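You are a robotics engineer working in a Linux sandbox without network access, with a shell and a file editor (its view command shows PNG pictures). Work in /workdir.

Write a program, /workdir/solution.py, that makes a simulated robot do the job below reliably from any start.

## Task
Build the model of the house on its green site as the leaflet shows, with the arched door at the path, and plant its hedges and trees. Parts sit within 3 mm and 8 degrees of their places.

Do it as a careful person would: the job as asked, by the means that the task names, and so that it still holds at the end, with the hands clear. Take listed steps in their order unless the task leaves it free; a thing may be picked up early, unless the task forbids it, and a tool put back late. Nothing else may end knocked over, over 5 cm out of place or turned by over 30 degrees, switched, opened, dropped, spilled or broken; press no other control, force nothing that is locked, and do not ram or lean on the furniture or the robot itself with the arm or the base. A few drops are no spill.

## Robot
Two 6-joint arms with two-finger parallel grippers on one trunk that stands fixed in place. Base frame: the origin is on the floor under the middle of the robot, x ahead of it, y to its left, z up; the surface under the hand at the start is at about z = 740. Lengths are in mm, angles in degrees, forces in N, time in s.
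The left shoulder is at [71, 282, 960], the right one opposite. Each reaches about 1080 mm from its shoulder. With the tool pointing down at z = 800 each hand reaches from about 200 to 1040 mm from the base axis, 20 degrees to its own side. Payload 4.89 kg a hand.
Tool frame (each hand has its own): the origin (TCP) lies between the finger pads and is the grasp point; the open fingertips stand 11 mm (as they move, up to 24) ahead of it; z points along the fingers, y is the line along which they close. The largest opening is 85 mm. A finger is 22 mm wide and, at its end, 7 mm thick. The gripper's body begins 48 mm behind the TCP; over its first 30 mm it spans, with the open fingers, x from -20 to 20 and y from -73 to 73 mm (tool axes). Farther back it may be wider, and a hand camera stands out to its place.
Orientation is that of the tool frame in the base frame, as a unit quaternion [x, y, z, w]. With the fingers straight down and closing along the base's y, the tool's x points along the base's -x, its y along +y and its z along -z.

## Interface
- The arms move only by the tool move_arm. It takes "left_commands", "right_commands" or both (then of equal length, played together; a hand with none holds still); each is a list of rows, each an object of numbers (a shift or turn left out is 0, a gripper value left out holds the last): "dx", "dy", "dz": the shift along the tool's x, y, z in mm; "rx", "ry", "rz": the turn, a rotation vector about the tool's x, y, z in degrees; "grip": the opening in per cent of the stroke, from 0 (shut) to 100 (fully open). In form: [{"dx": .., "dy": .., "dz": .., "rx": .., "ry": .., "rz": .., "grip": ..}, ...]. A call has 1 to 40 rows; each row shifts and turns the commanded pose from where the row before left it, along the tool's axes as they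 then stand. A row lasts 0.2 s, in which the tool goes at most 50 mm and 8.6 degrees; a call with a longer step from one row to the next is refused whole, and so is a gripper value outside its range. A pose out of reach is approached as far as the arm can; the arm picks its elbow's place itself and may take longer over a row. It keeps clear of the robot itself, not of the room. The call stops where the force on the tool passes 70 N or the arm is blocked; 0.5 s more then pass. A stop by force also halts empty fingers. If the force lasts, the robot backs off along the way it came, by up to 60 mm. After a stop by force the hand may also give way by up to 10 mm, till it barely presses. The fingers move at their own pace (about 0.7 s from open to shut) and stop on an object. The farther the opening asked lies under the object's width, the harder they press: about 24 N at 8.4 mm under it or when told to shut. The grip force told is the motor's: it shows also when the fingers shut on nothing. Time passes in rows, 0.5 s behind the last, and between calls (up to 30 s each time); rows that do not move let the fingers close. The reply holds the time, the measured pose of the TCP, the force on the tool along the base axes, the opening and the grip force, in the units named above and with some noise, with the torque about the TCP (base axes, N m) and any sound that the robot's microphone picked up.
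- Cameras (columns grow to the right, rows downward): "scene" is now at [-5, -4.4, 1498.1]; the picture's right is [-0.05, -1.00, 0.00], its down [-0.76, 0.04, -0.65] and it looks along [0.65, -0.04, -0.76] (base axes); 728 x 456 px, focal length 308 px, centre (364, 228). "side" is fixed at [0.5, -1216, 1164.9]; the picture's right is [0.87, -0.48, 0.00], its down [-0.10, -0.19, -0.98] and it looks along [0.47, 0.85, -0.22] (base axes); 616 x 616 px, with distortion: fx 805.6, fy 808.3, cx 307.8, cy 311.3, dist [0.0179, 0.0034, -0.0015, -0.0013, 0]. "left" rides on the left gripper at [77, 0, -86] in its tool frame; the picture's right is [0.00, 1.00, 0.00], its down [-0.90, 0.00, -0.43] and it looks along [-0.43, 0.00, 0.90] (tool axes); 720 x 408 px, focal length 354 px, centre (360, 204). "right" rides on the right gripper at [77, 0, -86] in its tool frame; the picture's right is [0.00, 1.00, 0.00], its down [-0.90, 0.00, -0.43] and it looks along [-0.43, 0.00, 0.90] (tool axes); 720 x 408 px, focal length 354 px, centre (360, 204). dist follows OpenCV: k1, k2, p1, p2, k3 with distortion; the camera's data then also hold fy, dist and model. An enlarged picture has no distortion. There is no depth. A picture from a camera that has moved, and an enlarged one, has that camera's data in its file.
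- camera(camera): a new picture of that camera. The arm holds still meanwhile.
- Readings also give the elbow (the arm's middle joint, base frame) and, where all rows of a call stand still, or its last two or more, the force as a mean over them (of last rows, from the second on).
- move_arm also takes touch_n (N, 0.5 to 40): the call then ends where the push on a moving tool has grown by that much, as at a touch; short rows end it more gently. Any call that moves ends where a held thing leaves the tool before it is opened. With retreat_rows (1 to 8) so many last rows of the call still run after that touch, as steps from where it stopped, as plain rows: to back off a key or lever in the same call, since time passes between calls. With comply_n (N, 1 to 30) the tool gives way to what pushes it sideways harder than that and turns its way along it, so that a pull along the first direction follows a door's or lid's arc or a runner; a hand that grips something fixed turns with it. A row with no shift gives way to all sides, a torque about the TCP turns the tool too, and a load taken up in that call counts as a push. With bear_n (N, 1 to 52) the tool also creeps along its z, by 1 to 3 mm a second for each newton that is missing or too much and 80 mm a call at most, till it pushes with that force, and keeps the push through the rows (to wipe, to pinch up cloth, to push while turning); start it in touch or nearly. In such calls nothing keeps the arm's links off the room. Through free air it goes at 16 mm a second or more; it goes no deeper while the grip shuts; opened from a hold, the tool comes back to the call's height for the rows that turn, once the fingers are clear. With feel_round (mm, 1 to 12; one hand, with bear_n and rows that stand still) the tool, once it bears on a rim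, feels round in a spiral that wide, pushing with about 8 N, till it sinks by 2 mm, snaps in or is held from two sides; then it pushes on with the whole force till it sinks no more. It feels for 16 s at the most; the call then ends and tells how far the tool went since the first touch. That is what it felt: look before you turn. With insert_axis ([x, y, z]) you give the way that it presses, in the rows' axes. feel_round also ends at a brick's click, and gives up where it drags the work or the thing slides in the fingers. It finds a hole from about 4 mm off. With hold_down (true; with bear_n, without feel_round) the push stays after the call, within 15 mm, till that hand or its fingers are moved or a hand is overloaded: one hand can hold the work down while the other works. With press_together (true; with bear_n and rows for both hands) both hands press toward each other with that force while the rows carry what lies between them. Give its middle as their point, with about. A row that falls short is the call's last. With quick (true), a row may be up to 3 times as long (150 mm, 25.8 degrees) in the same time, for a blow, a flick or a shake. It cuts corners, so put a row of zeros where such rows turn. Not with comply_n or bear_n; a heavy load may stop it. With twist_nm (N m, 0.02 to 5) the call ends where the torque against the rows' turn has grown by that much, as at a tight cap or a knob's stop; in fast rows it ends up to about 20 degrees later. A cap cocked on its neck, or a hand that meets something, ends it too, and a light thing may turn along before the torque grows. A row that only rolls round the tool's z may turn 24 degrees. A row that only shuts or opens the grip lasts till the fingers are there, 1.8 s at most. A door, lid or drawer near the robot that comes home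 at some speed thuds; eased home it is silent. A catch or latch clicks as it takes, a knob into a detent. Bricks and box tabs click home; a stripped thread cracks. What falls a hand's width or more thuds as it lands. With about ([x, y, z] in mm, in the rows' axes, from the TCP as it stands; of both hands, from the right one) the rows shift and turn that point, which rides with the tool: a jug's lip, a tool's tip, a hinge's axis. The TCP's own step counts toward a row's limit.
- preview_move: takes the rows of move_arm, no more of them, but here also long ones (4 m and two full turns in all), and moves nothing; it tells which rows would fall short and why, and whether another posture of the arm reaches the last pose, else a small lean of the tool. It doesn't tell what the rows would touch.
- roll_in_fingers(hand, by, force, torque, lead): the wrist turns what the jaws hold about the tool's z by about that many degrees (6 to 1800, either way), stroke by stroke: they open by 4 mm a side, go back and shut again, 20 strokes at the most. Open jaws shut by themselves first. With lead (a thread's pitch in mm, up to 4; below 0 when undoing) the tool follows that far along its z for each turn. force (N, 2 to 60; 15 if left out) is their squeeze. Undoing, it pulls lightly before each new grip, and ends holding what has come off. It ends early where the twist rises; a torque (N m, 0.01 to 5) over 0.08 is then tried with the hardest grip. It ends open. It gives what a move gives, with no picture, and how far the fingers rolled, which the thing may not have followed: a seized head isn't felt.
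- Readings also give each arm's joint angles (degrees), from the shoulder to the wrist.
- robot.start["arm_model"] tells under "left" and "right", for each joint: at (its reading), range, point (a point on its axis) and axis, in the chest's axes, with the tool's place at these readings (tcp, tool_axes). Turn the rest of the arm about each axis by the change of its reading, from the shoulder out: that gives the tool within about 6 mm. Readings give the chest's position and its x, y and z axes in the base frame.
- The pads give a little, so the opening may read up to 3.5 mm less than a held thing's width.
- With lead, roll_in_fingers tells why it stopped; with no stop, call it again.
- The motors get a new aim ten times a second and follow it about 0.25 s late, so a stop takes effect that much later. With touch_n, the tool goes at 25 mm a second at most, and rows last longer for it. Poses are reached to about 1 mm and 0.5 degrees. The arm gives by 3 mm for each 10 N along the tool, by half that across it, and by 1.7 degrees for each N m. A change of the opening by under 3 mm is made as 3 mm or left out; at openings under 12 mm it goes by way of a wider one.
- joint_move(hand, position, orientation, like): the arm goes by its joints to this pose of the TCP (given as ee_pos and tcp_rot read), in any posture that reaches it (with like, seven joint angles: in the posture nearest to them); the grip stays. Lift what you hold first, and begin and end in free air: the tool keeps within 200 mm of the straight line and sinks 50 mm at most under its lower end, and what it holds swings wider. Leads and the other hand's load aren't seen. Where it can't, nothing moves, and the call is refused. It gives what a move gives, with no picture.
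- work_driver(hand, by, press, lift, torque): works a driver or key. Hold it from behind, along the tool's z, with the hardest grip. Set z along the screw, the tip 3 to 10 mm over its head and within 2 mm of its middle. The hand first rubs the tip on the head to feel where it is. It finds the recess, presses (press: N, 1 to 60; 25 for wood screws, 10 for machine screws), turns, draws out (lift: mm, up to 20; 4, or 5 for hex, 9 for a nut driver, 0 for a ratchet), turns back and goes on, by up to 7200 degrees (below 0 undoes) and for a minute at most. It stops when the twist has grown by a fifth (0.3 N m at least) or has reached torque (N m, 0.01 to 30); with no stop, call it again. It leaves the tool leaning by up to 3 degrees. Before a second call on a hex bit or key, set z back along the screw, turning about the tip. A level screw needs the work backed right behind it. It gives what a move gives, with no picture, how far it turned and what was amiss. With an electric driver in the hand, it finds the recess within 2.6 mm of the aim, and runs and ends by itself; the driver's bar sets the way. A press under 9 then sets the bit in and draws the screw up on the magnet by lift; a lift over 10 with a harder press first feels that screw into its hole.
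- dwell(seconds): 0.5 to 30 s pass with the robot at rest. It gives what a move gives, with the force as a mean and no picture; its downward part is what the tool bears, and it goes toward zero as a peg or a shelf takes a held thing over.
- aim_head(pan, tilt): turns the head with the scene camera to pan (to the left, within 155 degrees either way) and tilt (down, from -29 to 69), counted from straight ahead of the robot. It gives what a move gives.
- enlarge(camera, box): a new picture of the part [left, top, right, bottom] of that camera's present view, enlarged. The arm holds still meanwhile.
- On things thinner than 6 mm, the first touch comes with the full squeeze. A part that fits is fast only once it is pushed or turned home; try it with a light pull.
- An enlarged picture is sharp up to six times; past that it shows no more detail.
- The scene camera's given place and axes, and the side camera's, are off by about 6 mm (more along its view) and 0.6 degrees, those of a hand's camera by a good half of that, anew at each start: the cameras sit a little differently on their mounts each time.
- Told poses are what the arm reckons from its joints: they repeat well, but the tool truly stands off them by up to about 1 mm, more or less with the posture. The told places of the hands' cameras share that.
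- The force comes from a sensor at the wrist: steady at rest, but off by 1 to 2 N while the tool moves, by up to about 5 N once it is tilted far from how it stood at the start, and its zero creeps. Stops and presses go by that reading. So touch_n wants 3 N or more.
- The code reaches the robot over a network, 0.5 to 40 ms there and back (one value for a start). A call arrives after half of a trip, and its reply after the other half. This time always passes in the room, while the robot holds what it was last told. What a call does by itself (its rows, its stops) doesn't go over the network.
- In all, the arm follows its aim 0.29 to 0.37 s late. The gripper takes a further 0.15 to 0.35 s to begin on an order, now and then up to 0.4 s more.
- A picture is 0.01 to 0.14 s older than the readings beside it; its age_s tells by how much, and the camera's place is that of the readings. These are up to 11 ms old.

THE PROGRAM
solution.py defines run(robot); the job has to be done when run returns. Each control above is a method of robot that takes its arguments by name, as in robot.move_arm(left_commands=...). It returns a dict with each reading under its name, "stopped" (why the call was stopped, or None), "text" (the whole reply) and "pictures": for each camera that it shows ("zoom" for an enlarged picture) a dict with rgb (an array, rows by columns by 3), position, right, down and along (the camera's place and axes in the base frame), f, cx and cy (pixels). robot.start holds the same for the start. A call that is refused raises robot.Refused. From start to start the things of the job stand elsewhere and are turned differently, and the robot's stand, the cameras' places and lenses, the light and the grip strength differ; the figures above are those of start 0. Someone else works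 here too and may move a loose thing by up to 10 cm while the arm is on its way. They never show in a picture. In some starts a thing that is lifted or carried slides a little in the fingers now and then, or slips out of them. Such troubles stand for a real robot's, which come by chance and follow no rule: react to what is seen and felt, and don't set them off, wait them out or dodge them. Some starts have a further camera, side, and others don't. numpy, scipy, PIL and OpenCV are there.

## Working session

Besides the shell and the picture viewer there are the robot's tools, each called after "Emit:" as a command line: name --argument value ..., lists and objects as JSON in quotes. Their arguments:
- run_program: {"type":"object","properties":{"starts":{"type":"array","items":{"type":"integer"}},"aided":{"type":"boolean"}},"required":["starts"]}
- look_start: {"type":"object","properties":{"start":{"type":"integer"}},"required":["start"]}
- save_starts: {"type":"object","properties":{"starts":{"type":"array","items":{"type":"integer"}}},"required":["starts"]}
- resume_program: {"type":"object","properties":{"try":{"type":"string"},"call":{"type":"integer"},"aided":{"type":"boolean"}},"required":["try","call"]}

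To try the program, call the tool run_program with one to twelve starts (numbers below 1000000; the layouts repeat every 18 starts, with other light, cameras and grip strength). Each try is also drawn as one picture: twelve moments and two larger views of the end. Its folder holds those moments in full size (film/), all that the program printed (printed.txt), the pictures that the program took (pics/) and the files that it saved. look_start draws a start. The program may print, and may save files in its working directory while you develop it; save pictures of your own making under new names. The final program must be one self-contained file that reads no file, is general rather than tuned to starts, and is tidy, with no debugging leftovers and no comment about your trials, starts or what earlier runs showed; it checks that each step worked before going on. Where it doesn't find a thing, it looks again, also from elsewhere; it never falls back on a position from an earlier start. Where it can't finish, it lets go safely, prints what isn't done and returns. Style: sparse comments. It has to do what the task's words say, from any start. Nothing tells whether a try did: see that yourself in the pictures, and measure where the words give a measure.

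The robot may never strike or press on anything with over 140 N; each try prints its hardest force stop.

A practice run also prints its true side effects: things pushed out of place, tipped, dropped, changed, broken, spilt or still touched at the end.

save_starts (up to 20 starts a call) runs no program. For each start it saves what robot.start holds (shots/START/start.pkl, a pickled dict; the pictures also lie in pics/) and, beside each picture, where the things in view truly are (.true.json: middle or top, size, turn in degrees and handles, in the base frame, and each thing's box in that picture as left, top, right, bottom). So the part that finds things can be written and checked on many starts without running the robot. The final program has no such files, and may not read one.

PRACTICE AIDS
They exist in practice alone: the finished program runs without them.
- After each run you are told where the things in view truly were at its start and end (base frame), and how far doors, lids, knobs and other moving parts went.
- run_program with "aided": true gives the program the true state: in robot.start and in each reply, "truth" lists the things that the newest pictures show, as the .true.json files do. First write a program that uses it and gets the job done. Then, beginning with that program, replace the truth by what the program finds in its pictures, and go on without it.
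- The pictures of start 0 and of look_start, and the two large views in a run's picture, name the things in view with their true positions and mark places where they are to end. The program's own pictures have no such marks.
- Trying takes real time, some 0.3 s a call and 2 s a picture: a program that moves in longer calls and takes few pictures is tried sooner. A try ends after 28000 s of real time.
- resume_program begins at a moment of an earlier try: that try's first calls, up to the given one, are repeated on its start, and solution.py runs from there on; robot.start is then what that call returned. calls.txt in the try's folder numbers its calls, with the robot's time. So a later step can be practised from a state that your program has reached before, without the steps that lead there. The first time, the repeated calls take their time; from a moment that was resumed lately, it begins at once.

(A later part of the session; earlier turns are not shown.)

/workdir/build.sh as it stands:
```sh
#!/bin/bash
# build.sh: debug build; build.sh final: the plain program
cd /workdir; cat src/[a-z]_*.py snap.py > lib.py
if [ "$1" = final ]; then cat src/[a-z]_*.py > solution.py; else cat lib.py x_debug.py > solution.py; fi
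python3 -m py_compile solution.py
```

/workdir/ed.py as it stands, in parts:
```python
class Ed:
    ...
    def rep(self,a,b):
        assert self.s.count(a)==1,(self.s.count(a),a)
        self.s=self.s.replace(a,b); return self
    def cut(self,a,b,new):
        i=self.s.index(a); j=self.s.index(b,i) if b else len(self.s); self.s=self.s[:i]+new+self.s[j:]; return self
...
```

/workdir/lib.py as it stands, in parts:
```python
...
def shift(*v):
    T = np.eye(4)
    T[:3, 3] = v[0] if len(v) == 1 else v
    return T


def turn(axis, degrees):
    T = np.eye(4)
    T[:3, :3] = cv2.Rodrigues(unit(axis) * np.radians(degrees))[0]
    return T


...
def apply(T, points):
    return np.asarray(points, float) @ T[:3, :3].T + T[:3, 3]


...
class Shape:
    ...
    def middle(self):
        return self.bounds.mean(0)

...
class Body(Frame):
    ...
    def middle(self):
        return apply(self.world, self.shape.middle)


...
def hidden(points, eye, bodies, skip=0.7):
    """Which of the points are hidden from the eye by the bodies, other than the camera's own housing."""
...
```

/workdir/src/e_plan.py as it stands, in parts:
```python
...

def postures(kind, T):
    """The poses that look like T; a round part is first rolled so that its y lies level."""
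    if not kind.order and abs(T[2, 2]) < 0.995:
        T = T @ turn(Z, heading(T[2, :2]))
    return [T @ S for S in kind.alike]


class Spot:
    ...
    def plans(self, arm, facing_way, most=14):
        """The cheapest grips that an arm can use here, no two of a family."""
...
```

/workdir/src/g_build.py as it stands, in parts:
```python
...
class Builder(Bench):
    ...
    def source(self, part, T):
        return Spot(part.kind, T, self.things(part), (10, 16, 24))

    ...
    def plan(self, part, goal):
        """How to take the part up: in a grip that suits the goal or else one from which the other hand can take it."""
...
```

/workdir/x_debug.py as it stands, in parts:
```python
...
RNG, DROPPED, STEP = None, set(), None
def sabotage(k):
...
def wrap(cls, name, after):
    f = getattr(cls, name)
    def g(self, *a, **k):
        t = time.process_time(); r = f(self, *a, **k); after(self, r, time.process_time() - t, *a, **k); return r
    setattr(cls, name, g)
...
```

```bash
cd /workdir && cat src/g_build.py; cat x_debug.py snap.py
```

```text
# ---------------------------------------------------------------- building

class Builder(Bench):
    def __init__(self, robot):
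        super().__init__(robot)
        self.placed = {}  # leaflet step: part

    def done(self, number):
        return self.placed.get(number) in self.parts

    def support(self, kind):
        return next((self.placed[n] for n, step in enumerate(LEAFLET) if step[0] is kind and n in self.placed), self.site)

    def place(self, number, ideal=False):
        """Where the part of a step goes: on its support as that stands, or as that should stand."""
        kind, under, (x, y, z, yaw) = LEAFLET[number]
        base = self.support(under).T
        if under and ideal:
            base = self.place([step[0] for step in LEAFLET].index(under), True)
        return base @ shift(x, y, z - kind.depth) @ turn(Z, yaw)

    def slots(self, kind):
        numbers = [n for n, step in enumerate(LEAFLET) if step[0] is kind and all(self.done(m) for m in range(min(n, 14)))]
        return super().slots(kind) + [self.place(n) for n in numbers]

    def covered(self, part):
        built = [other for n, other in self.placed.items() if self.done(n) and other is not part]
        return part in self.placed.values() and clearance(part.shape, shift(0, 0, 14) @ part.T, built, 0) < -1.5

    def blind(self, arm, part, hold, width, T):
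        """How many of the three cameras would not see the foot of the part, held with the tool at T."""
        body = Body(part.shape, T @ inv(hold))
        covers, foot = self.things(part) + [Body(gripper(width, 3.0), T)], apply(body.T, [Z * 8])
        eyes = [self.head.view.eye, apply(self.other(arm).home, CAMERA[:3, 3])]
        own = hidden(foot, apply(T, CAMERA[:3, 3]), covers + [body], 9)[0]
        return int(own) + sum(int(hidden(foot, eye, covers)[0]) for eye in eyes)

    def source(self, part, T):
        return Spot(part.kind, T, self.things(part), (10, 16, 24))

    def target(self, part, goal):
        def unseen(arm, hold, width, T):
            return 2 * max(0, self.blind(arm, part, hold, width, shift(0, 0, 35) @ T) - 1) ** 2
        return Spot(part.kind, goal, self.things(part), (8,), unseen)

    def pass_on(self, giver, hold, width, part, offers):
        points = [self.at(x, y, z) for z in range(30, 230, 20) for x in (-120, -40, -180) for y in (230, -250, 0, 330, -350)]
        return relay(giver, hold, width, offers, part.kind, np.array(points), self.things(part))

    def plan(self, part, goal):
        """How to take the part up: in a grip that suits the goal or else one from which the other hand can take it."""
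        start, end = self.source(part, part.T), self.target(part, goal)
        if plan := direct_plan(self.arms, start, end):
            return plan
        offers = {arm: end.plans(self.other(arm), -X) for arm in self.arms}
        plans = [plan for arm in self.arms for plan in start.plans(arm, 3 * arm.aim[:3, 0])]
        plans.sort(key=lambda plan: plan.cost + min([offer.cost for offer in offers[plan.arm]] + [100]))
        relayed = (plan for plan in plans if self.pass_on(plan.arm, plan.grip.T, plan.grip.width, part, offers[plan.arm]))
        return next(itertools.chain(relayed, plans), None)

    def touch_for(self, part, move):
        """An arm and its tool pose, with the shut fingers on top of the part, from which it can follow a move."""
        bodies, shut = self.things(part), gripper(0)
        arms = sorted(self.arms, key=lambda arm: strain(arm, part.T))
        for offset in sorted(corners(range(-30, 31, 6), range(-30, 31, 6), (0,)), key=np.linalg.norm):
            points = part.middle + offset + np.arange(60, -20, -0.5)[:, None] * Z
            under = hidden(points, points[0] + Z * 1e5, [part], 0)
            for yaw in range(0, 360, 30) if under.any() else ():
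                T = backed(shift(points[under.argmax()]) @ turn(Z, yaw) @ DOWN, tip(0))
                poses = [shift(move * s + Z * z) @ T for s in (0, 0.33, 0.67, 1) for z in (0, 30)]
                if all(clearance(shut, P, bodies, 2) >= 2 for P in poses):
                    if arm := next((arm for arm in arms if all(arm.reaches(P, bodies) for P in poses[::7])), None):
                        return arm, T

    def way_out(self, part):
        """The best level move that takes a hemmed-in part to where it can be gripped."""
        bodies, raised, options = self.things(part), shift(0, 0, 3) @ part.T, []
        least = clearance(part.shape, raised, bodies, 1) - 0.6
        for yaw in range(0, 360, 30):
            way = apply(turn(Z, yaw), X)
            for far in range(6, 127, 6):
                if clearance(part.shape, shift(way * far) @ raised, bodies, 1) < least or not self.on_table(part.middle + way[None] * (far + 100)):
                    break
                if far in (18, 30, 48, 78, 126):
                    plans = [plan for arm in self.arms for plan in self.source(part, shift(way * far) @ part.T).plans(arm, 0 * X, 1)]
                    options.append((min([plan.cost for plan in plans] + [100 - far / 2]) + far / 4, way * far))
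        return [move for _, move in sorted(options, key=lambda option: option[0])]

    def pull_free(self, part):
        """Draws a part that cannot be gripped where it lies to a better place, under the shut fingertips."""
        for move in self.way_out(part)[:6]:
            if found := self.touch_for(part, move):
                arm, T = found
                self.park(self.other(arm))
                arm.grip(0)
                self.travel(arm, backed(T, 25))
                if arm.feel(backed(T, -6), 4, 3):
                    arm.send([arm.aim] * 3 + line(arm.aim, shift(move) @ arm.aim, 3) + [shift(move) @ arm.aim] * 2, bear_n=7)
                    arm.aim, part.T = arm.pose, shift(move) @ part.T
                arm.send(line(arm.aim, backed(arm.aim, 30), 5))
                break
        self.lose(part)
        raise Trouble('there is no room to grip it')

    def approach(self, plan):
        arm, above = plan.arm, backed(plan.stance.T)
        wide = 85 if clearance(gripper(85), above, self.things(), 6) >= 6 else plan.stance.opening
        if abs(arm.width - wide) > 3:
            arm.grip(wide)
        self.travel(arm, above)

    def grasp(self, plan, part):
        """Closes in on the part from the stand-off; close to the ground, the fingers feel for that first."""
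        arm, (_, T, opening) = plan.arm, plan.stance
        arm.grip(opening)
        self.travel(arm, backed(T))
        ground = [self.site, self.tray, self.table]
        sink = next((d for d in np.arange(0, 3.6, 0.25) if clearance(gripper(opening), backed(T, -d), ground, 0.1) < 0.1), None)
        if sink is not None:
            touched = arm.feel(backed(T, -sink - 3), 5, 3)
            T, short = (backed(arm.pose, sink), (inv(T) @ arm.pose)[2, 3] < sink - 3.5) if touched else (T, False)
        else:
            touched = arm.feel(T, 6)
            T, short = (backed(arm.pose, 1), gap(arm.pose, T)[0] > 4) if touched else (T, False)
        if not short:
            arm.send(line(arm.aim, T, 4), 1)
            arm.grip(0)
        if short or not -5 < arm.width - plan.grip.width < 2.5:
            arm.grip(opening)
            arm.send(line(arm.aim, backed(plan.stance.T), 8), 1)
            raise Trouble('the fingers met something' if short else 'the grip missed')
        arm.load, arm.hold = part, plan.grip.T

    def pick(self, part, goal):
        """Takes the part up, once a look from close by bears out where it lies."""
        arm = None
        for _ in range(6):
            plan = self.plan(part, goal) or self.pull_free(part)
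            if plan.arm is arm and not moved and max(gap(arm.aim, backed(plan.stance.T))) < 20:
                self.grasp(plan, part)
                arm.send(line(arm.aim, shift(0, 0, 35) @ arm.aim, 5), 1)
                return arm
            arm, before = plan.arm, part.T
            self.park(self.other(arm))
            self.approach(plan)
            self.inspect(part, arm)
            moved = max(part.kind.miss(before, part.T)) > 20
        raise Trouble('it does not keep still')

    def hand_over(self, giver, goal):
        """Lets the other hand take the part in a grip that suits the goal."""
        part, taker, width = giver.load, self.other(giver), round(giver.width)
        offers = self.target(part, goal).plans(taker, -X)
        for _ in range(3):
            plan = self.pass_on(giver, giver.hold, width, part, offers)
            if not plan:
                raise Trouble('it sits badly in the fingers')
            shown = plan.stance.T @ inv(plan.grip.T)
            self.travel(giver, shown @ giver.hold)
            self.measure_load(giver, self.site)
            if max(gap(part.T, shown)) < 5:
                break
        self.approach(plan._replace(stance=plan.stance._replace(T=part.T @ plan.grip.T)))
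        self.measure_load(giver, self.site)
        self.grasp(plan._replace(stance=plan.stance._replace(T=part.T @ plan.grip.T)), part)
        self.release(giver, min(85, width + 12))
        self.park(giver)
        return taker

    def put_down(self, arm):
        """Lays the held part on a free spot and lets go."""
        part, bodies, width = arm.load, self.things(arm.load), round(arm.width)
        turns = [align(part.T[:3, :3] @ rest, -Z) @ placed(part.T, (0, 0, 0)) for rest in part.kind.rests]
        turns = [R for R in turns if tilt(R @ arm.hold) < 50] + [placed(part.T, (0, 0, 0))]
        points = [self.at(x, y, BOARD) for x in range(-190, 60, 30) for y in range(-360, 420, 30)]
        for R, point in itertools.product(turns, sorted(points, key=lambda p: np.linalg.norm(p - part.middle))):
            hull = apply(R, part.shape.hull)
            T = placed(R, point - np.r_[hull[:, :2].mean(0), hull[:, 2].min() - 2])
            if clearance(part.shape, T, [body for body in bodies if body is not self.tray], 12) >= 12 and clearance(part.shape, T, bodies, 1) >= 1:
                if room(T @ arm.hold, width, min(85, width + 16), bodies) > 1 and arm.reaches(backed(T @ arm.hold), bodies):
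                    self.travel(arm, shift(0, 0, 30) @ T @ arm.hold)
                    break
        arm.feel(shift(0, 0, self.at(0, 0, TABLE)[2] - arm.aim[2, 3]) @ arm.aim, 4, 3)
        self.release(arm, min(85, width + 16))
        self.lose(part)

    def headroom(self, part, goal, support):
        """How high over its place the part is clear of everything."""
        bodies = [body for body in self.things(part) if body is not support]
        tight = [z for z in range(120) if clearance(part.shape, shift(0, 0, z) @ goal, bodies, 2.5) < 2.5]
        return max(tight + [part.kind.depth])

    def ease_in(self, arm, goal, headroom):
        """Sets a square foot in corner first, so that the rim of its socket lines it up."""
        kind, bodies = arm.load.kind, self.things(arm.load)
        length, width = kind.foot
        between_walls = headroom > 30
        pitch = 2 if between_walls else np.degrees(np.arcsin(8 / length))
        roll = np.degrees(np.arctan(1.3 / width))
        if between_walls:
            stages = [(-4, -0.3, -2.2, pitch, roll), (1.6, -0.3, -2.2, pitch, roll), (2.2, -0.3, 1.3, pitch, roll),
                      (3.5, 0, 0.9, pitch, 0), (5.5, 0, 0.25, 0, 0)]
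        else:
            stages = [(-4, -3, -2.2, pitch, roll), (1.6, -3, -2.2, pitch, roll), (2.2, -3, 1.3, pitch, roll),
                      (4.8, -3, 0.9, pitch, 0), (4.8, 1.3, 0.25, pitch, 0), (5.5, 0.9, 0.25, 0, 0)]

        def merit(choice):
            poses = [goal @ corner_first(kind, *choice, *stage) for stage in stages]
            hand = min(clearance(gripper(round(arm.width) + 2), T @ arm.hold, bodies, 4) for T in poses[1:5])
            outward = (apply(goal, Y * choice[1]) - goal[:3, 3]) @ unit(goal[:3, 3] - self.site.T[:3, 3])
            return 10 * all(arm.reaches(T @ arm.hold) for T in poses) + hand + outward + choice[0] * arm.hold[0, 3] / 50
        end, side = max(itertools.product((-1, 1), repeat=2), key=merit)
        poses = [corner_first(kind, end, side, *stage) for stage in stages]
        if between_walls:
            top = headroom - 2 - kind.depth
            entry = [(-5, -2.5, 4), (3, -2.5, 4), (3, 1.5, 4), (9, 1.3, 0), (16, 0, 0)]
            poses[:0] = [shift(0, 0, top) @ corner_first(kind, end, side, deep, along, 0, lean, 0) for deep, along, lean in entry]
        for pose in poses:
            T = goal @ pose @ arm.hold
            if not arm.send(line(arm.aim, T, 4, 1.5) + [T], touch_n=14):
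                return False
        return True

    def drop_in(self, arm, goal):
        """Lowers a chamfered foot into its hole, trying round about where it stands on the rim."""
        depth = arm.load.kind.depth
        ring = [r * np.array([np.cos(t), np.sin(t), 0]) for r, n in ((0, 1), (1.7, 4)) for t in np.arange(n) * 2 * np.pi / n]
        for offset in ring:
            T = shift(offset) @ goal @ arm.hold
            over = shift(0, 0, depth + 3) @ T
            if offset.any():
                arm.send(line(arm.aim, shift(0, 0, 4) @ arm.aim, 4))
            if arm.send(line(arm.aim, over, 5, 2) + [over] * 2, touch_n=10):
                arm.feel(shift(0, 0, 1) @ T, 7, 2)
            if arm.pose[2, 3] - T[2, 3] < depth - 3:
                return True
        return False

    def hover(self, arm, place, support):
        """Holds the part, freshly measured, over its place; gives the arm that has it by then, and its stance there."""
        part, facing_way, shown = arm.load, -X, False
        for _ in range(8):
            stance = self.target(part, place()).stance(arm, arm.hold, round(arm.width), 45, facing_way)
            if not stance:
                arm, facing_way, shown = self.hand_over(arm, place()), -X, False
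                continue
            over = shift(0, 0, self.headroom(part, place(), support) + LEEWAY) @ stance.T
            if not shown and not part.kind.order:
                raised = (shift(0, 0, z) @ over for z in range(0, 130, 25))
                T = min(raised, key=lambda T: max(1, self.blind(arm, part, arm.hold, round(arm.width), T)) + 3 * (not arm.reaches(T)))
            else:
                T = over
            self.travel(arm, T)
            before, facing_way, shown = part.T, 10 * arm.aim[:3, 0], True
            self.measure_load(arm, support)
            if max(gap(T, over)) < 1 and max(part.kind.miss(part.T, before)) < 5:
                return arm, stance
        raise Trouble('it does not keep still in the fingers')

    def deliver(self, arm, place, support, ideal):
        """Sets the held part in at a place and lets go once it is seen to be home."""
        part, kind = arm.load, arm.load.kind
        for _ in range(4):
            arm, stance = self.hover(arm, place, support)
            headroom = self.headroom(part, place(), support)
            goal, final = (kind.nearest(T, part.T) for T in (place(), ideal))
            if self.ease_in(arm, goal, headroom) if kind.foot else self.drop_in(arm, goal):
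                arm.feel(shift(0, 0, -1.5) @ placed(final, np.r_[final[:2, 3], goal[2, 3]]) @ arm.hold, 8, 1.5)
                self.measure_load(arm, support, [goal])
                foot = part.shape.hull[part.shape.hull[:, 2] == 0]
                if apply(inv(place()) @ part.T, foot)[:, 2].max() < 2.2:
                    self.release(arm, stance.opening)
                    return arm
            arm.send(line(arm.aim, shift(0, 0, headroom + LEEWAY) @ arm.aim, 5))
        raise Trouble('it does not go in')

    def release(self, arm, opening):
        arm.grip(opening)
        arm.load = None
        arm.send(line(arm.aim, backed(arm.aim), 8), 1)

    def loose_parts(self, kind):
        return [part for part in self.parts if part.kind is kind and part not in self.placed.values()]

    def find(self, kind):
        """Makes sure that a loose part of the kind is known, looking ever more widely."""
        if not self.loose_parts(kind):
            self.survey(True)
        for x, y in itertools.product((-150, 60), (0, 240, -240, 480, -480)):
            if not self.loose_parts(kind):
                self.hunt(kind, self.at(x, y, 0))
        if not self.loose_parts(kind):
            raise Trouble('it is not to be seen')

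    def carry_out(self, number):
        kind, under, _ = LEAFLET[number]
        support, ideal = self.support(under), self.place(number, True)
        self.find(kind)
        part = min(self.loose_parts(kind), key=lambda part: np.linalg.norm(part.middle - ideal[:3, 3]))
        far, turned = kind.miss(part.T, ideal)
        arm = None
        if far > 2.5 or turned > 5:
            arm = self.deliver(self.pick(part, ideal), lambda: self.place(number), support, ideal)
        views, poses = self.views_of(part.middle, 300, arm), [kind.nearest(self.place(number), part.T), part.T]
        match = self.measure(part, poses, part.T, (1.5, 1.5, 1, 2, 2, 2), support, views)
        far, turned = kind.miss(part.T, ideal)
        if match.edges < SURE - 0.05 or far > 2.5 or turned > 6:
            self.lose(part)
            raise Trouble('it does not sit right')
        part.T = kind.nearest(part.T, ideal)
        self.placed[number] = part

    def free(self, arm):
        """Lays down what the hand holds and lifts it clear."""
        if arm.load:
            self.put_down(arm)
        if gap(arm.aim, arm.home)[0] > 5 and arm.aim[2, 3] < self.at(0, 0, 160)[2]:
            arm.feel(shift(0, 0, 50) @ arm.aim, 20, 5)

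    def recover(self):
        """Frees the hands and finds out where things are now."""
        for arm in self.arms:
            self.free(arm)
        self.follow_up()
        self.survey(False)
        self.follow_up()

    def follow_up(self):
        """Looks for each lost part near where it was last known to be."""
        while self.lost:
            part = self.lost.pop()
            if self.missing(part.kind):
                self.hunt(part.kind, part.middle)
            if self.missing(part.kind):
                self.mistakes.append(part)

    def assemble(self):
        tries, upset = Counter(), False
        while todo := [number for number in range(len(LEAFLET)) if not self.done(number)]:
            try:
                if upset:
                    self.recover()
                    upset = False
                    continue
                self.carry_out(todo[0])
                if len(todo) == 1:
                    self.recover()
            except Trouble as trouble:
                print(f'{LEAFLET[todo[0]][0].name}: {trouble}')
                if isinstance(trouble, Dropped):
                    self.lose(trouble.part)
                tries[todo[0]], upset = tries[todo[0]] + 1, True
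                if tries[todo[0]] > 6:
                    raise


def run(robot):
    builder = Builder(robot)
    try:
        builder.calibrate()
        builder.survey(True)
        builder.assemble()
    except (Trouble, robot.Refused) as trouble:
        print('Stopped:', trouble)
        for arm in builder.arms:
            with suppress(Trouble, robot.Refused):
                builder.free(arm)
                builder.park(arm)
    left = [step[0].name for number, step in enumerate(LEAFLET) if not builder.done(number)]
    print('Not in place: ' + ', '.join(left) if left else 'The house is built and planted.')


os.makedirs('o', exist_ok=True)
LOG = open('log.txt', 'w')
def log(*a):
    print(f'[{Tap.n}]', *a, file=LOG, flush=True)
class Tap:
    n = 0
    truth = None
    def __init__(self, robot):
        self.robot, self.Refused = robot, robot.Refused
        self.start = robot.start
        self.out = open('replies.pkl', 'wb'); self.keep(robot.start)
    def keep(self, r):
        r = dict(r); r['pictures'] = {k: {a: b for a, b in v.items() if a != 'rgb'} for k, v in r.get('pictures', {}).items()}
        pickle.dump(r, self.out); self.out.flush()
    def __getattr__(self, name):
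        def call(**k):
            if name == 'move_arm': sabotage(k)
            r = getattr(self.robot, name)(**k); Tap.n += 1; self.keep(r)
            if r.get('truth'): Tap.truth = r['truth']
            return r
        return call
DROPS = json.load(open('/workdir/drops.json')) if os.path.exists('/workdir/drops.json') else {}
RNG, DROPPED, STEP = None, set(), None
def sabotage(k):
    global RNG
    if not DROPS or len(k) > 1: return
    (key, rows), = k.items(); arm = B.arms[key[0] == 'r']
    if RNG is None: RNG = np.random.default_rng([DROPS['seed'], int(abs(B.robot.start['left_ee_pos'][0] * 10))])
    if arm.load and len(rows) > 9 and STEP not in DROPPED and not B.other(arm).load and sum(abs(r.get('dx', 0)) + abs(r.get('dy', 0)) for r in rows) > 80:
        DROPPED.add(STEP)
        if RNG.random() < DROPS['p'].get(str(STEP), DROPS['p']['all']):
            rows = k[key] = [dict(r) for r in rows]; r = RNG.integers(0, len(rows) - 5)
            rows[r]['grip'] = min(100, arm.width / 0.85 + 8); rows[r + 4]['grip'] = 0
            if len(rows) < 37: rows += [{}] * 3
            log('SABOTAGE row', r, 'of', len(rows))
def wrap(cls, name, after):
    f = getattr(cls, name)
    def g(self, *a, **k):
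        t = time.process_time(); r = f(self, *a, **k); after(self, r, time.process_time() - t, *a, **k); return r
    setattr(cls, name, g)
def rel(T): return twist(inv(B.site.T) @ T)
NAMES = {'porch column': 'column', 'flat roof': 'roof'}
def true_miss(part):
    out = []
    for t in Tap.truth or []:
        if NAMES.get(t['name'], t['name']) == part.kind.name:
            out.append(np.r_[part.middle - t['centre'], t['tilt']])
    return min(out, key=lambda v: np.abs(v[:3]).sum()) if out else ''
def after_send(a, ok, t, poses, rest=0, **o):
    want = poses[-1] if poses else a.aim
    log('  send', a.side[0], len(poses), o.get('touch_n', ''), 'miss', a.pose[:3, 3] - want[:3, 3], twist(a.pose @ inv(want))[3:], 'F', a.force, 'T', np.round(np.array(a.reply[a.side + '_wrist_torque']) * 100).astype(int), 'w', a.width, '' if ok else 'STOP ' + str(a.reply['stopped']).split(':', 1)[-1][:60] + str(a.joints if not a.reply['stopped'] else ''))
wrap(Arm, 'send', after_send)
wrap(Arm, 'grip', lambda a, r, t, o: log('  grip', o, a.width, a.force, a.reply['stopped'] or ''))
wrap(Bench, 'calibrate', lambda b, r, t: log('CAL', f'{t:.0f}s', twist(b.site.T).round(2).tolist(), 'easel', rel(b.easel.T), *[twist(e.mount.T) for e in (b.head, *b.eyes.values())]))
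def after_survey(b, r, t, hands):
    log('SURVEY', f'{t:.0f}s', 'missing', [k.name for k in {s[0] for s in LEAFLET} if b.missing(k)])
    for p in b.parts if not b.placed else ():
        if p not in b.placed.values() and min([max(p.kind.miss(p.T, T)) for T in b.slots(p.kind)] + [9]) > 3: log('   ', p.kind.name, rel(shift(p.middle))[:3], 'tilt', round(angle(p.T[:3, 2], Z)), true_miss(p))
wrap(Bench, 'survey', after_survey)
wrap(Bench, 'inspect', lambda b, r, t, p, a: log(' inspect', f'{t:.0f}s', rel(p.T), true_miss(p)))
def show(p): return p and f'{p.arm.side} {p.cost:.1f} {apply(p.grip.T, Z * tip(p.grip.width))} w{p.grip.width} stance {p.stance.cost:.1f} t{tilt(p.stance.T):.0f} o{p.stance.opening}'
wrap(Builder, 'plan', lambda b, p, t, *a: log(' plan', f'{t:.0f}s', show(p)))
wrap(Builder, 'pass_on', lambda b, p, t, *a: p and log(' relay', f'{t:.0f}s', show(p), rel(p.stance.T)[:3]))
wrap(Builder, 'way_out', lambda b, r, t, p: log('WAY OUT', f'{t:.0f}s', *[m[:2] for m in r[:4]]))
wrap(Builder, 'put_down', lambda b, p, t, *a: log('PUT DOWN'))
def after_hunt(b, r, t, kind, point):
    log('HUNT', f'{t:.0f}s', kind.name, 'missing', b.missing(kind), *[(rel(shift(p.middle))[:3], round(angle(p.T[:3, 2], Z)), true_miss(p)) for p in b.parts[-1:] if p.kind is kind])
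    cv2.imwrite(f'o/{Tap.n}.jpg', overlay(LAST[:1] + LAST[-2:], b.parts[-1], b.things()))
wrap(Bench, 'hunt', after_hunt)
wrap(Bench, 'measure', lambda b, m, t, p, poses, fr, dv, s, views: log(' measure', f'{m.edges:.2f}/{m.colours:.2f}', len(views), rel(p.T), rel(s.T) if s is not b.site else '', true_miss(p)))
_vo = Bench.views_of
def vo(self, *a, **k):
    global LAST
    LAST = _vo(self, *a, **k); return LAST
Bench.views_of = vo
def drawn(name, part):
    f = getattr(Bench, name)
    def g(self, *a):
        if name != 'measure': snapshot(self, f'o/{Tap.n}_{name}.pkl')
        try: return f(self, *a)
        finally:
            if part: cv2.imwrite(f'o/{Tap.n}.jpg', overlay(LAST, a[0], self.things(), [self.site]))
    setattr(Bench, name, g)
drawn('measure', 1); drawn('inspect', 1); drawn('measure_load', 0); drawn('survey', 0); drawn('hunt', 0)
_ml = Bench.measure_load
def ml(self, arm, *a):
    old = arm.hold; _ml(self, arm, *a); log(' in hand', twist(inv(arm.hold) @ old))
Bench.measure_load = ml
_co = Builder.carry_out
def co(self, number):
    global STEP; STEP = number
    log('STEP', number, LEAFLET[number][0].name); snapshot(self, f'o/{Tap.n}_step.pkl')
    try: _co(self, number)
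    except Trouble as e:
        log('TROUBLE', e); raise
    if os.path.exists('/workdir/stop.txt') and number >= int(open('/workdir/stop.txt').read()): log('DONE', number); raise SystemError
    log('DONE', number, np.array(LEAFLET[number][0].miss(self.placed[number].T, self.place(number, True))))
Builder.carry_out = co
_init = Builder.__init__
def init(self, robot):
    global B
    B = self; _init(self, robot)
Builder.__init__ = init
_run = run
def run(robot):
    t = time.time()
    try:
        if os.path.exists('/workdir/resume.txt'):
            global B
            name = open('/workdir/resume.txt').read().strip(); Tap.n = int(name.split('/')[-1].split('_')[0])
            B = restore(name, Tap(robot)); B.assemble()
        else: _run(Tap(robot))
    except Exception:
        log(traceback.format_exc()); print(traceback.format_exc()[-600:])
    print(f'{time.time() - t:.0f}s real, cpu {time.process_time():.0f}, {Tap.n} calls, placed', len(B.placed))


import pickle, json, os, time, sys, traceback
np.set_printoptions(suppress=True, precision=1, linewidth=220)
def _named():
    g = globals(); out = {}
    for k, v in list(g.items()):
        if isinstance(v, type) and v.__module__ == Kind.__module__: out[k] = v
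        if isinstance(v, Kind): out[k] = v; out[k + '.shape'] = v.shape
    return out
def snapshot(b, name):
    ids = {id(v): k for k, v in _named().items()}; ids[id(b.robot)] = 'robot'; ids[id(b.tray.shape)] = 'tray'
    class P(pickle.Pickler):
        def persistent_id(self, o):
            if isinstance(o, np.ndarray) and o.dtype == np.uint8 and o.ndim == 3: return ('rgb', o.shape)
            return ids.get(id(o))
    with open(name, 'wb') as f: P(f).dump(b)
def restore(name, robot):
    names = _named(); names['robot'] = robot; names['tray'] = tray_shape()
    class U(pickle.Unpickler):
        def persistent_load(self, k): return np.zeros(k[1], np.uint8) if isinstance(k, tuple) else names[k]
    return U(open(name, 'rb')).load()
def overlay(views, part, others, extra=()):
    ims = []
    for v in views:
        im = (255 * (v.rgb[:, :, ::-1] / 255.) ** 0.8).astype(np.uint8)
        for b, good in [(part, (255, 255, 0))] + [(x, (255, 0, 255)) for x in extra]:
            p, uv, n, _ = v.outline(b, others, 6)
            if len(p):
                for q, o in zip(uv, np.abs(v.steps(uv, n, 3)[0]).min(1)):
                    cv2.circle(im, (int(q[0] * 8 - 4), int(q[1] * 8 - 4)), 9, good if o < 1.6 else (0, 0, 255), -1, cv2.LINE_AA, 3)
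        ims.append(cv2.resize(im, (660, 400), interpolation=cv2.INTER_AREA))
    return np.hstack(ims)
```

```bash
cd /workdir && cat t8.py dev.py ed.py lg.sh && python3 - <<'E'
from ed import Ed
with Ed('src/g_build.py') as e:
    e.rep('''                    plans = [plan for arm in self.arms for plan in self.source(part, shift(way * far) @ part.T).plans(arm, 0 * X, 1)]
                    options.append((min([plan.cost for plan in plans] + [100 - far / 2]) + far / 4, way * far))
''','''                    T = shift(way * far) @ part.T
                    costs = [plan.cost for arm in self.arms for plan in self.source(part, T).plans(arm, 0 * X, 1)]
                    options.append((min(costs + [120 - far / 2]) + far / 3 + 30 * topples(part.shape, T, bodies), way * far))
''')
with Ed('src/e_plan.py') as e:
    e.rep('''def postures(kind, T):''','''def topples(shape, T, bodies):
    """Whether the shape at T lacks something to rest on to one side of its middle."""
    points = apply(T, shape.cloud)
    borne = points[hidden(points - 3 * Z, points[0] + Z * 1e5, bodies, 0)] - apply(T, shape.middle)
    return not all((borne @ apply(turn(Z, yaw), X) > 6).any() for yaw in range(0, 360, 30))


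def postures(kind, T):''')
E
./build.sh && time python3 t8.py
```

```text
from dev import *
b=state('018_start6',261); p=b.loose_parts(SHORT_WHITE)[0]; t=time.time()
print(b.plan(p,b.place(5,True)),time.time()-t)
ms=b.way_out(p); print(np.array(ms[:8]),time.time()-t)
a,T=b.touch_for(p,ms[0]); print(a.side,twist(inv(b.site.T)@T),time.time()-t)
from t4 import show
p.T=shift(ms[0])@p.T; print(show(b.plan(p,b.place(5,True))),time.time()-t)
import glob, json, pickle, time, sys
from lib import *
from tools import load
np.set_printoptions(suppress=True,precision=2,linewidth=200)
NAMES={'arched wall':ARCHED,'stone wall':STONE,'long slatted wall':LONG_SLATTED,'short white wall':SHORT_WHITE,'tall glazed wall':TALL_GLAZED,'short slatted wall':SHORT_SLATTED,'low glazed wall':LOW_GLAZED,'partition':PARTITION,'staircase':STAIRS,'porch column':COLUMN,'canopy floor':CANOPY,'flat roof':ROOF,'chimney':CHIMNEY,'hedge':HEDGE}
def folder(k): return sorted(glob.glob(f'runs/01[123]_start{k}'))[-1]+'/'
def truths(things):
    out=[]
    for t in things:
        if t['name'] not in NAMES: continue
        kind=NAMES[t['name']]; R=turn(Z,t['yaw']+(90 if kind in (STAIRS,CANOPY,ROOF) else 0))
        out.append((kind,placed(R,t['centre']-apply(R,kind.shape.middle)),t['tilt']))
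    return out
def truth(k):
    out=truths(json.load(open(f'shots/{k}/pics/000_scene.true.json'))['things'])
    return out, shift([T for kd,T,_ in out if kd is STONE][0][:3,3]-[20,242,-19])
def draw(view, bodies, others=(), gain=1.3, z=2):
    im = (255*(view.rgb[:,:,::-1]/255.)**(1/gain)).astype(np.uint8); im=cv2.resize(im,None,fx=z,fy=z,interpolation=cv2.INTER_CUBIC)
    for b in bodies:
        p,uv,n,_=view.outline(b,others,4)
        if not len(p): continue
        off,st=view.steps(uv,n,3)
        for q,o in zip(uv,np.abs(off).min(1)):
            cv2.circle(im,(int(q[0]*z*8-4),int(q[1]*z*8-4)),6*z,(255,255,0) if o<1.3 else (0,0,255),-1,cv2.LINE_AA,3)
    return im
def mosaic(ims,out,cols=2,w=720):
    ims=[cv2.resize(i,(w,int(w*0.6)),interpolation=cv2.INTER_AREA) for i in ims]
    while len(ims)%cols: ims.append(ims[0]*0)
    cv2.imwrite(out,np.vstack([np.hstack(ims[i:i+cols]) for i in range(0,len(ims),cols)]))
class Fake:
    def __init__(self,run,n):
        self.run,self.n,self.R=run,n,[]
        f=open(run+'/replies.pkl','rb')
        while True:
            try: self.R.append(pickle.load(f))
            except EOFError: break
        files=sorted((f for f in glob.glob(run+'/pics/*.png') if '/000_' not in f),key=lambda f:int(f.split('/')[-1].split('_')[0]))
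        calls=[i for i,r in enumerate(self.R) if i and r['pictures']]
        self.files=dict(zip(calls[::-1],files[::-1])); self.start=dict(self.R[0]); self.start['pictures']={k:dict(v,rgb=np.zeros((int(v['cy']*2),int(v['cx']*2),3),np.uint8)) for k,v in self.R[0]['pictures'].items()}
    def reply(self,n):
        r=dict(self.R[n]); r['pictures']={k:dict(v,rgb=cv2.imread(self.files[n])[:,:,::-1].copy()) for k,v in r['pictures'].items()}
        return r
    def __getattr__(self,name):
        def call(**k):
            self.n+=1; return self.reply(self.n)
        return call
def state(run,n):
    run=glob.glob(f'runs/{run}*')[0]; return restore(glob.glob(f'{run}/o/{n}_*.pkl')[0],Fake(run,n))
class Skip(Fake):
    """moves are ignored; each picture is the next recorded one"""
    def bind(self,b):
        self.b=b; b.travel=lambda *a:None; b.park=lambda *a:None
        for a in b.arms: a.go=lambda *x,**k:None
        cov=b.covers
        def covers():
            n=min([i for i in self.files if i>self.n] or [self.n])
            while 'left_ee_pos' not in self.R[n]: n-=1
            for a in b.arms: a.read(self.R[n])
            return cov()
        b.covers=covers
        return b
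    def __getattr__(self,name):
        def call(**k):
            self.n=min(i for i in self.files if i>self.n); return self.reply(self.n)
        return call
def skip(run,n):
    run=glob.glob(f'runs/{run}*')[0]; f=Skip(run,n); b=restore(glob.glob(f'{run}/o/{n}_*.pkl')[0],f)
    for k in ('lost','mistakes'): b.__dict__.setdefault(k,[])
    for e in (b.head,*b.eyes.values()): e.__dict__.setdefault('parked',None)
    return f.bind(b)
class Ed:
    def __init__(self,p): self.p='/workdir/'+p; self.s=open(self.p).read()
    def rep(self,a,b):
        assert self.s.count(a)==1,(self.s.count(a),a)
        self.s=self.s.replace(a,b); return self
    def cut(self,a,b,new):
        i=self.s.index(a); j=self.s.index(b,i) if b else len(self.s); self.s=self.s[:i]+new+self.s[j:]; return self
    def __enter__(self): return self
    def __exit__(self,t,*a):
        if t is None: open(self.p,'w').write(self.s)
#!/bin/bash
# lg.sh run from to
awk -v a=${2:-0} -v b=${3:-99999} '{n=substr($1,2)+0; if ($1 !~ /^\[[0-9]+\]$/) n=p; p=n; if (n>=a && n<=b) print}' runs/$1*/log.txt | sed 's/  */ /g; s/\[ /[/g; s/ \]/]/g' | cut -c1-${W:-150}
None 2.344146728515625
[[ 30.     0.     0.  ]
 [ 41.57  24.     0.  ]
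 [ 41.57 -24.     0.  ]
 [ 39.   -67.55   0.  ]
 [ 67.55  39.     0.  ]
 [ 48.     0.     0.  ]
 [ 39.    67.55   0.  ]
 [ 78.     0.     0.  ]] 37.14721989631653
left [  15.49  310.35   18.49   -0.22 -180.     -0.02] 37.17607760429382
left 32.5 [-30.    1.7  33. ] w66 stance 8.0 t0 o82 39.521960973739624
real	0m40.709s
user	0m39.848s
sys	0m0.163s
```

```bash
cd /workdir && python3 - <<'E'
from ed import Ed
with Ed('x_debug.py') as e:
    e.rep("            if name == 'move_arm': sabotage(k)\n","")
    e.cut("DROPS = json.load","def wrap(","")
    e.rep("    global STEP; STEP = number\n","")
E
./build.sh; ls resume.txt stop.txt drops.json 2>&1
```

```text
ls: cannot access 'resume.txt': No such file or directory
ls: cannot access 'stop.txt': No such file or directory
ls: cannot access 'drops.json': No such file or directory
```

Emit:
run_program --starts '[7,8,9,10,11,12]' --aided true

```text
start 7: the program ran to its end; ended at 1460 s after 717 calls; force stops 0; side effects: none; picture: runs/020_start7/film.png
truly, at the start (base frame, mm): arched wall middle [863.0, 292.0, 788.0], turned -90.0 degrees; stone wall middle [820.0, 292.0, 788.0], turned -90.0 degrees; long slatted wall middle [777.0, 292.0, 782.0], turned -90.0 degrees; long slatted wall middle [734.0, 292.0, 782.0], turned -90.0 degrees; short white wall middle [863.0, 434.0, 788.0], turned -90.0 degrees; tall glazed wall middle [820.0, 434.0, 788.0], turned -90.0 degrees; short slatted wall middle [777.0, 434.0, 782.0], turned -90.0 degrees; low glazed wall middle [734.0, 434.0, 782.0], turned -90.0 degrees; partition middle [691.0, 434.0, 784.0], turned -90.0 degrees; staircase middle [622.0, 292.0, 779.0], turned -84.0 degrees; porch column middle [615.0, 456.0, 790.0], turned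 -90.0 degrees; porch column middle [615.0, 404.0, 790.0], turned -90.0 degrees; canopy floor middle [803.0, -222.0, 777.0], turned -90.0 degrees; flat roof middle [630.0, -222.0, 768.0], turned -90.0 degrees; chimney middle [665.0, 335.0, 774.0], turned -90.0 degrees; hedge middle [575.0, 216.0, 764.0], turned 1.0 degrees
truly, at the end (base frame, mm): arched wall middle [749.0, 50.0, 799.0], turned -90.0 degrees; stone wall middle [851.0, 50.0, 799.0], turned -90.0 degrees; long slatted wall middle [854.0, 49.0, 862.0], turned -90.0 degrees; long slatted wall middle [749.0, 49.0, 862.0], turned -90.0 degrees; short white wall middle [800.0, 117.0, 799.0], turned 180.0 degrees; tall glazed wall middle [800.0, -17.0, 799.0], turned 0.0 degrees; short slatted wall middle [800.0, 116.0, 862.0], turned 180.0 degrees; low glazed wall middle [800.0, -18.0, 862.0], turned 0.0 degrees; partition middle [800.0, 32.0, 795.0], turned -1.0 degrees; staircase middle [800.0, 88.0, 795.0], turned -90.0 degrees; porch column middle [716.0, 110.0, 797.0], turned -90.0 degrees; porch column middle [716.0, -10.0, 797.0], turned -90.0 degrees; canopy floor middle [782.0, 49.0, 852.0], turned -90.0 degrees; flat roof middle [800.0, 50.0, 901.0], turned -90.0 degrees; chimney middle [828.0, 95.0, 913.0], turned 0.0 degrees; hedge middle [575.0, 216.0, 764.0], turned 1.0 degrees
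roof: it slipped out of the fingers
round tree: it sits badly in the fingers
round tree: it sits badly in the fingers
round tree: it sits badly in the fingers
round tree: it sits badly in the fingers
round tree: it sits badly in the fingers
round tree: it sits badly in the fingers
round tree: it sits badly in the fingers
Stopped: it sits badly in the fingers
Not in place: round tree, round tree, hedge, hedge
2026s real, cpu 644, 717 calls, placed 16

start 8: the program ran to its end; ended at 1798 s after 898 calls; force stops 0; side effects: none; picture: runs/020_start8/film.png
truly, at the start (base frame, mm): arched wall middle [763.0, 292.0, 788.0], turned -90.0 degrees; stone wall middle [720.0, 292.0, 788.0], turned -90.0 degrees; long slatted wall middle [677.0, 292.0, 782.0], turned -90.0 degrees; long slatted wall middle [634.0, 292.0, 782.0], turned -90.0 degrees; short white wall middle [763.0, 434.0, 788.0], turned -90.0 degrees; tall glazed wall middle [720.0, 434.0, 788.0], turned -90.0 degrees; short slatted wall middle [677.0, 434.0, 782.0], turned -90.0 degrees; low glazed wall middle [634.0, 434.0, 782.0], turned -90.0 degrees; partition middle [591.0, 434.0, 784.0], turned -90.0 degrees; staircase middle [462.0, 331.0, 779.0], turned 176.0 degrees; porch column middle [515.0, 456.0, 790.0], turned -90.0 degrees; porch column middle [515.0, 404.0, 790.0], turned -90.0 degrees; canopy floor middle [687.0, -246.0, 777.0], turned -174.0 degrees; flat roof middle [530.0, -222.0, 768.0], turned -90.0 degrees; chimney middle [557.0, 367.0, 774.0], turned -85.0 degrees; hedge middle [488.0, 133.0, 764.0], turned -108.0 degrees
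truly, at the end (base frame, mm): arched wall middle [649.0, 50.0, 799.0], turned -90.0 degrees; stone wall middle [751.0, 50.0, 799.0], turned 90.0 degrees; long slatted wall middle [751.0, 51.0, 862.0], turned -90.0 degrees; long slatted wall middle [649.0, 50.0, 862.0], turned -90.0 degrees; short white wall middle [701.0, 117.0, 799.0], turned -180.0 degrees; tall glazed wall middle [701.0, -17.0, 799.0], turned 0.0 degrees; short slatted wall middle [700.0, 117.0, 862.0], turned -180.0 degrees; low glazed wall middle [701.0, -17.0, 862.0], turned 0.0 degrees; partition middle [700.0, 32.0, 795.0], turned 0.0 degrees; staircase middle [700.0, 88.0, 795.0], turned -90.0 degrees; porch column middle [616.0, 110.0, 797.0], turned -90.0 degrees; porch column middle [616.0, -10.0, 797.0], turned -90.0 degrees; canopy floor middle [682.0, 50.0, 852.0], turned -90.0 degrees; flat roof middle [700.0, 50.0, 900.0], turned -90.0 degrees; chimney middle [728.0, 96.0, 913.0], turned 0.0 degrees; hedge middle [488.0, 133.0, 764.0], turned -108.0 degrees
short slatted wall: it slipped out of the fingers
cypress: it cannot be made out in the hand
cypress: it cannot be made out in the hand
cypress: it cannot be made out in the hand
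cypress: it sits badly in the fingers
round tree: there is no free way
round tree: there is no free way
round tree: there is no free way
round tree: there is no free way
round tree: there is no free way
round tree: there is no free way
round tree: there is no free way
Stopped: there is no free way
Not in place: round tree, round tree, hedge, hedge
2378s real, cpu 676, 898 calls, placed 16

start 9: the program ran to its end; ended at 1072 s after 634 calls; force stops 0; side effects: none; picture: runs/020_start9/film.png
truly, at the start (base frame, mm): arched wall middle [763.0, 142.0, 788.0], turned -90.0 degrees; stone wall middle [720.0, 142.0, 788.0], turned -90.0 degrees; long slatted wall middle [677.0, 142.0, 782.0], turned -90.0 degrees; long slatted wall middle [634.0, 142.0, 782.0], turned -90.0 degrees; short white wall middle [763.0, 284.0, 788.0], turned -90.0 degrees; tall glazed wall middle [720.0, 284.0, 788.0], turned -90.0 degrees; short slatted wall middle [677.0, 284.0, 782.0], turned -90.0 degrees; low glazed wall middle [634.0, 284.0, 782.0], turned -90.0 degrees; partition middle [591.0, 284.0, 784.0], turned -90.0 degrees; staircase middle [505.0, 183.0, 779.0], turned 65.0 degrees; porch column middle [515.0, 306.0, 790.0], turned -90.0 degrees; porch column middle [515.0, 254.0, 790.0], turned -90.0 degrees; canopy floor middle [703.0, -372.0, 777.0], turned -90.0 degrees; flat roof middle [519.0, -362.0, 768.0], turned 77.0 degrees; chimney middle [565.0, 185.0, 774.0], turned -90.0 degrees; hedge middle [462.0, 37.0, 764.0], turned -21.0 degrees
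truly, at the end (base frame, mm): arched wall middle [649.0, -101.0, 799.0], turned -90.0 degrees; stone wall middle [751.0, -100.0, 799.0], turned -90.0 degrees; long slatted wall middle [751.0, -101.0, 862.0], turned 90.0 degrees; long slatted wall middle [648.0, -100.0, 862.0], turned -90.0 degrees; short white wall middle [700.0, -33.0, 799.0], turned 180.0 degrees; tall glazed wall middle [699.0, -167.0, 799.0], turned 180.0 degrees; short slatted wall middle [700.0, -34.0, 862.0], turned 0.0 degrees; low glazed wall middle [699.0, -168.0, 862.0], turned 180.0 degrees; partition middle [700.0, -118.0, 795.0], turned -1.0 degrees; staircase middle [700.0, -62.0, 795.0], turned -90.0 degrees; porch column middle [616.0, -40.0, 797.0], turned -90.0 degrees; porch column middle [616.0, -161.0, 797.0], turned -90.0 degrees; canopy floor middle [682.0, -100.0, 852.0], turned -90.0 degrees; flat roof middle [699.0, -101.0, 900.0], turned -90.0 degrees; chimney middle [727.0, -55.0, 913.0], turned 0.0 degrees; hedge middle [573.0, -25.0, 780.0], turned -90.0 degrees
The house is built and planted.
1503s real, cpu 353, 634 calls, placed 20

start 10: the program ran to its end; ended at 1111 s after 653 calls; force stops 0; side effects: none; picture: runs/020_start10/film.png
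truly, at the start (base frame, mm): arched wall middle [763.0, 192.0, 788.0], turned -90.0 degrees; stone wall middle [720.0, 192.0, 788.0], turned -90.0 degrees; long slatted wall middle [677.0, 192.0, 782.0], turned -90.0 degrees; long slatted wall middle [634.0, 192.0, 782.0], turned -90.0 degrees; short white wall middle [763.0, 334.0, 788.0], turned -90.0 degrees; tall glazed wall middle [720.0, 334.0, 788.0], turned -90.0 degrees; short slatted wall middle [677.0, 334.0, 782.0], turned -90.0 degrees; low glazed wall middle [634.0, 334.0, 782.0], turned -90.0 degrees; partition middle [591.0, 334.0, 784.0], turned -90.0 degrees; staircase middle [550.0, 190.0, 779.0], turned -111.0 degrees; porch column middle [515.0, 356.0, 790.0], turned -90.0 degrees; porch column middle [515.0, 304.0, 790.0], turned -90.0 degrees; canopy floor middle [686.0, -337.0, 777.0], turned 73.0 degrees; flat roof middle [482.0, -333.0, 768.0], turned 87.0 degrees; chimney middle [603.0, 245.0, 774.0], turned 124.0 degrees; hedge middle [497.0, -37.0, 764.0], turned -111.0 degrees
truly, at the end (base frame, mm): arched wall middle [649.0, -50.0, 799.0], turned -90.0 degrees; stone wall middle [751.0, -50.0, 799.0], turned 90.0 degrees; long slatted wall middle [751.0, -51.0, 862.0], turned 90.0 degrees; long slatted wall middle [649.0, -50.0, 862.0], turned 90.0 degrees; short white wall middle [701.0, 17.0, 799.0], turned 180.0 degrees; tall glazed wall middle [700.0, -117.0, 799.0], turned 180.0 degrees; short slatted wall middle [700.0, 16.0, 862.0], turned 180.0 degrees; low glazed wall middle [700.0, -118.0, 862.0], turned 0.0 degrees; partition middle [700.0, -69.0, 795.0], turned 0.0 degrees; staircase middle [700.0, -12.0, 795.0], turned -90.0 degrees; porch column middle [616.0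, 9.0, 797.0], turned -90.0 degrees; porch column middle [616.0, -110.0, 797.0], turned -90.0 degrees; canopy floor middle [681.0, -51.0, 852.0], turned -90.0 degrees; flat roof middle [700.0, -51.0, 900.0], turned -90.0 degrees; chimney middle [728.0, -5.0, 913.0], turned -180.0 degrees; hedge middle [573.0, 25.0, 780.0], turned 90.0 degrees
roof: it is not where it was
round tree: stopped on the way
The house is built and planted.
1592s real, cpu 380, 653 calls, placed 20

start 11: the program ran to its end; ended at 1395 s after 739 calls; force stops 0; side effects: none; picture: runs/020_start11/film.png
truly, at the start (base frame, mm): arched wall middle [863.0, 242.0, 788.0], turned -90.0 degrees; stone wall middle [820.0, 242.0, 788.0], turned -90.0 degrees; long slatted wall middle [777.0, 242.0, 782.0], turned -90.0 degrees; long slatted wall middle [734.0, 242.0, 782.0], turned -90.0 degrees; short white wall middle [863.0, 384.0, 788.0], turned -90.0 degrees; tall glazed wall middle [820.0, 384.0, 788.0], turned -90.0 degrees; short slatted wall middle [777.0, 384.0, 782.0], turned -90.0 degrees; low glazed wall middle [734.0, 384.0, 782.0], turned -90.0 degrees; partition middle [691.0, 384.0, 784.0], turned -90.0 degrees; staircase middle [539.0, 413.0, 774.0], turned -81.0 degrees; porch column middle [615.0, 406.0, 790.0], turned -90.0 degrees; porch column middle [615.0, 354.0, 790.0], turned -90.0 degrees; canopy floor middle [803.0, -272.0, 777.0], turned -90.0 degrees; flat roof middle [615.0, -269.0, 768.0], turned -177.0 degrees; chimney middle [667.0, 326.0, 774.0], turned -86.0 degrees; hedge middle [562.0, 111.0, 764.0], turned -60.0 degrees
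truly, at the end (base frame, mm): arched wall middle [749.0, 0.0, 799.0], turned -90.0 degrees; stone wall middle [851.0, 0.0, 799.0], turned -90.0 degrees; long slatted wall middle [850.0, -1.0, 862.0], turned -90.0 degrees; long slatted wall middle [748.0, -1.0, 862.0], turned 90.0 degrees; short white wall middle [799.0, 67.0, 799.0], turned 180.0 degrees; tall glazed wall middle [799.0, -67.0, 799.0], turned 0.0 degrees; short slatted wall middle [799.0, 66.0, 862.0], turned 0.0 degrees; low glazed wall middle [800.0, -68.0, 862.0], turned 180.0 degrees; partition middle [800.0, -19.0, 795.0], turned 0.0 degrees; staircase middle [800.0, 37.0, 795.0], turned -90.0 degrees; porch column middle [716.0, 59.0, 797.0], turned -90.0 degrees; porch column middle [716.0, -61.0, 797.0], turned -95.0 degrees; canopy floor middle [781.0, -1.0, 852.0], turned -90.0 degrees; flat roof middle [799.0, -1.0, 900.0], turned -90.0 degrees; chimney middle [827.0, 45.0, 913.0], turned 0.0 degrees; hedge middle [673.0, 75.0, 780.0], turned 90.0 degrees
hedge: it slipped out of the fingers
hedge: the fingers met something
The house is built and planted.
2765s real, cpu 1158, 739 calls, placed 20

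start 12: the program ran to its end; ended at 1051 s after 633 calls; force stops 0; side effects: none; picture: runs/020_start12/film.png
truly, at the start (base frame, mm): arched wall middle [763.0, 142.0, 788.0], turned -90.0 degrees; stone wall middle [720.0, 142.0, 788.0], turned -90.0 degrees; long slatted wall middle [677.0, 142.0, 782.0], turned -90.0 degrees; long slatted wall middle [634.0, 142.0, 782.0], turned -90.0 degrees; short white wall middle [763.0, 284.0, 788.0], turned -90.0 degrees; tall glazed wall middle [720.0, 284.0, 788.0], turned -90.0 degrees; short slatted wall middle [677.0, 284.0, 782.0], turned -90.0 degrees; low glazed wall middle [634.0, 284.0, 782.0], turned -90.0 degrees; partition middle [591.0, 284.0, 784.0], turned -90.0 degrees; staircase middle [514.0, 88.0, 779.0], turned -47.0 degrees; porch column middle [515.0, 306.0, 790.0], turned -90.0 degrees; porch column middle [515.0, 254.0, 790.0], turned -90.0 degrees; canopy floor middle [692.0, -358.0, 777.0], turned 180.0 degrees; flat roof middle [530.0, -372.0, 768.0], turned -90.0 degrees; chimney middle [570.0, 223.0, 774.0], turned -10.0 degrees; hedge middle [477.0, -8.0, 764.0], turned 123.0 degrees
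truly, at the end (base frame, mm): arched wall middle [649.0, -100.0, 799.0], turned -90.0 degrees; stone wall middle [751.0, -100.0, 799.0], turned -90.0 degrees; long slatted wall middle [751.0, -100.0, 862.0], turned 90.0 degrees; long slatted wall middle [648.0, -100.0, 862.0], turned 90.0 degrees; short white wall middle [700.0, -33.0, 799.0], turned -180.0 degrees; tall glazed wall middle [699.0, -167.0, 799.0], turned 180.0 degrees; short slatted wall middle [699.0, -33.0, 862.0], turned -180.0 degrees; low glazed wall middle [699.0, -167.0, 862.0], turned 0.0 degrees; partition middle [700.0, -118.0, 795.0], turned 0.0 degrees; staircase middle [700.0, -62.0, 795.0], turned -90.0 degrees; porch column middle [616.0, -40.0, 797.0], turned -90.0 degrees; porch column middle [616.0, -160.0, 797.0], turned -90.0 degrees; canopy floor middle [681.0, -100.0, 852.0], turned -90.0 degrees; flat roof middle [700.0, -100.0, 900.0], turned -90.0 degrees; chimney middle [728.0, -54.0, 913.0], turned 90.0 degrees; hedge middle [573.0, -25.0, 780.0], turned -90.0 degrees
The house is built and planted.
1463s real, cpu 349, 633 calls, placed 20
```

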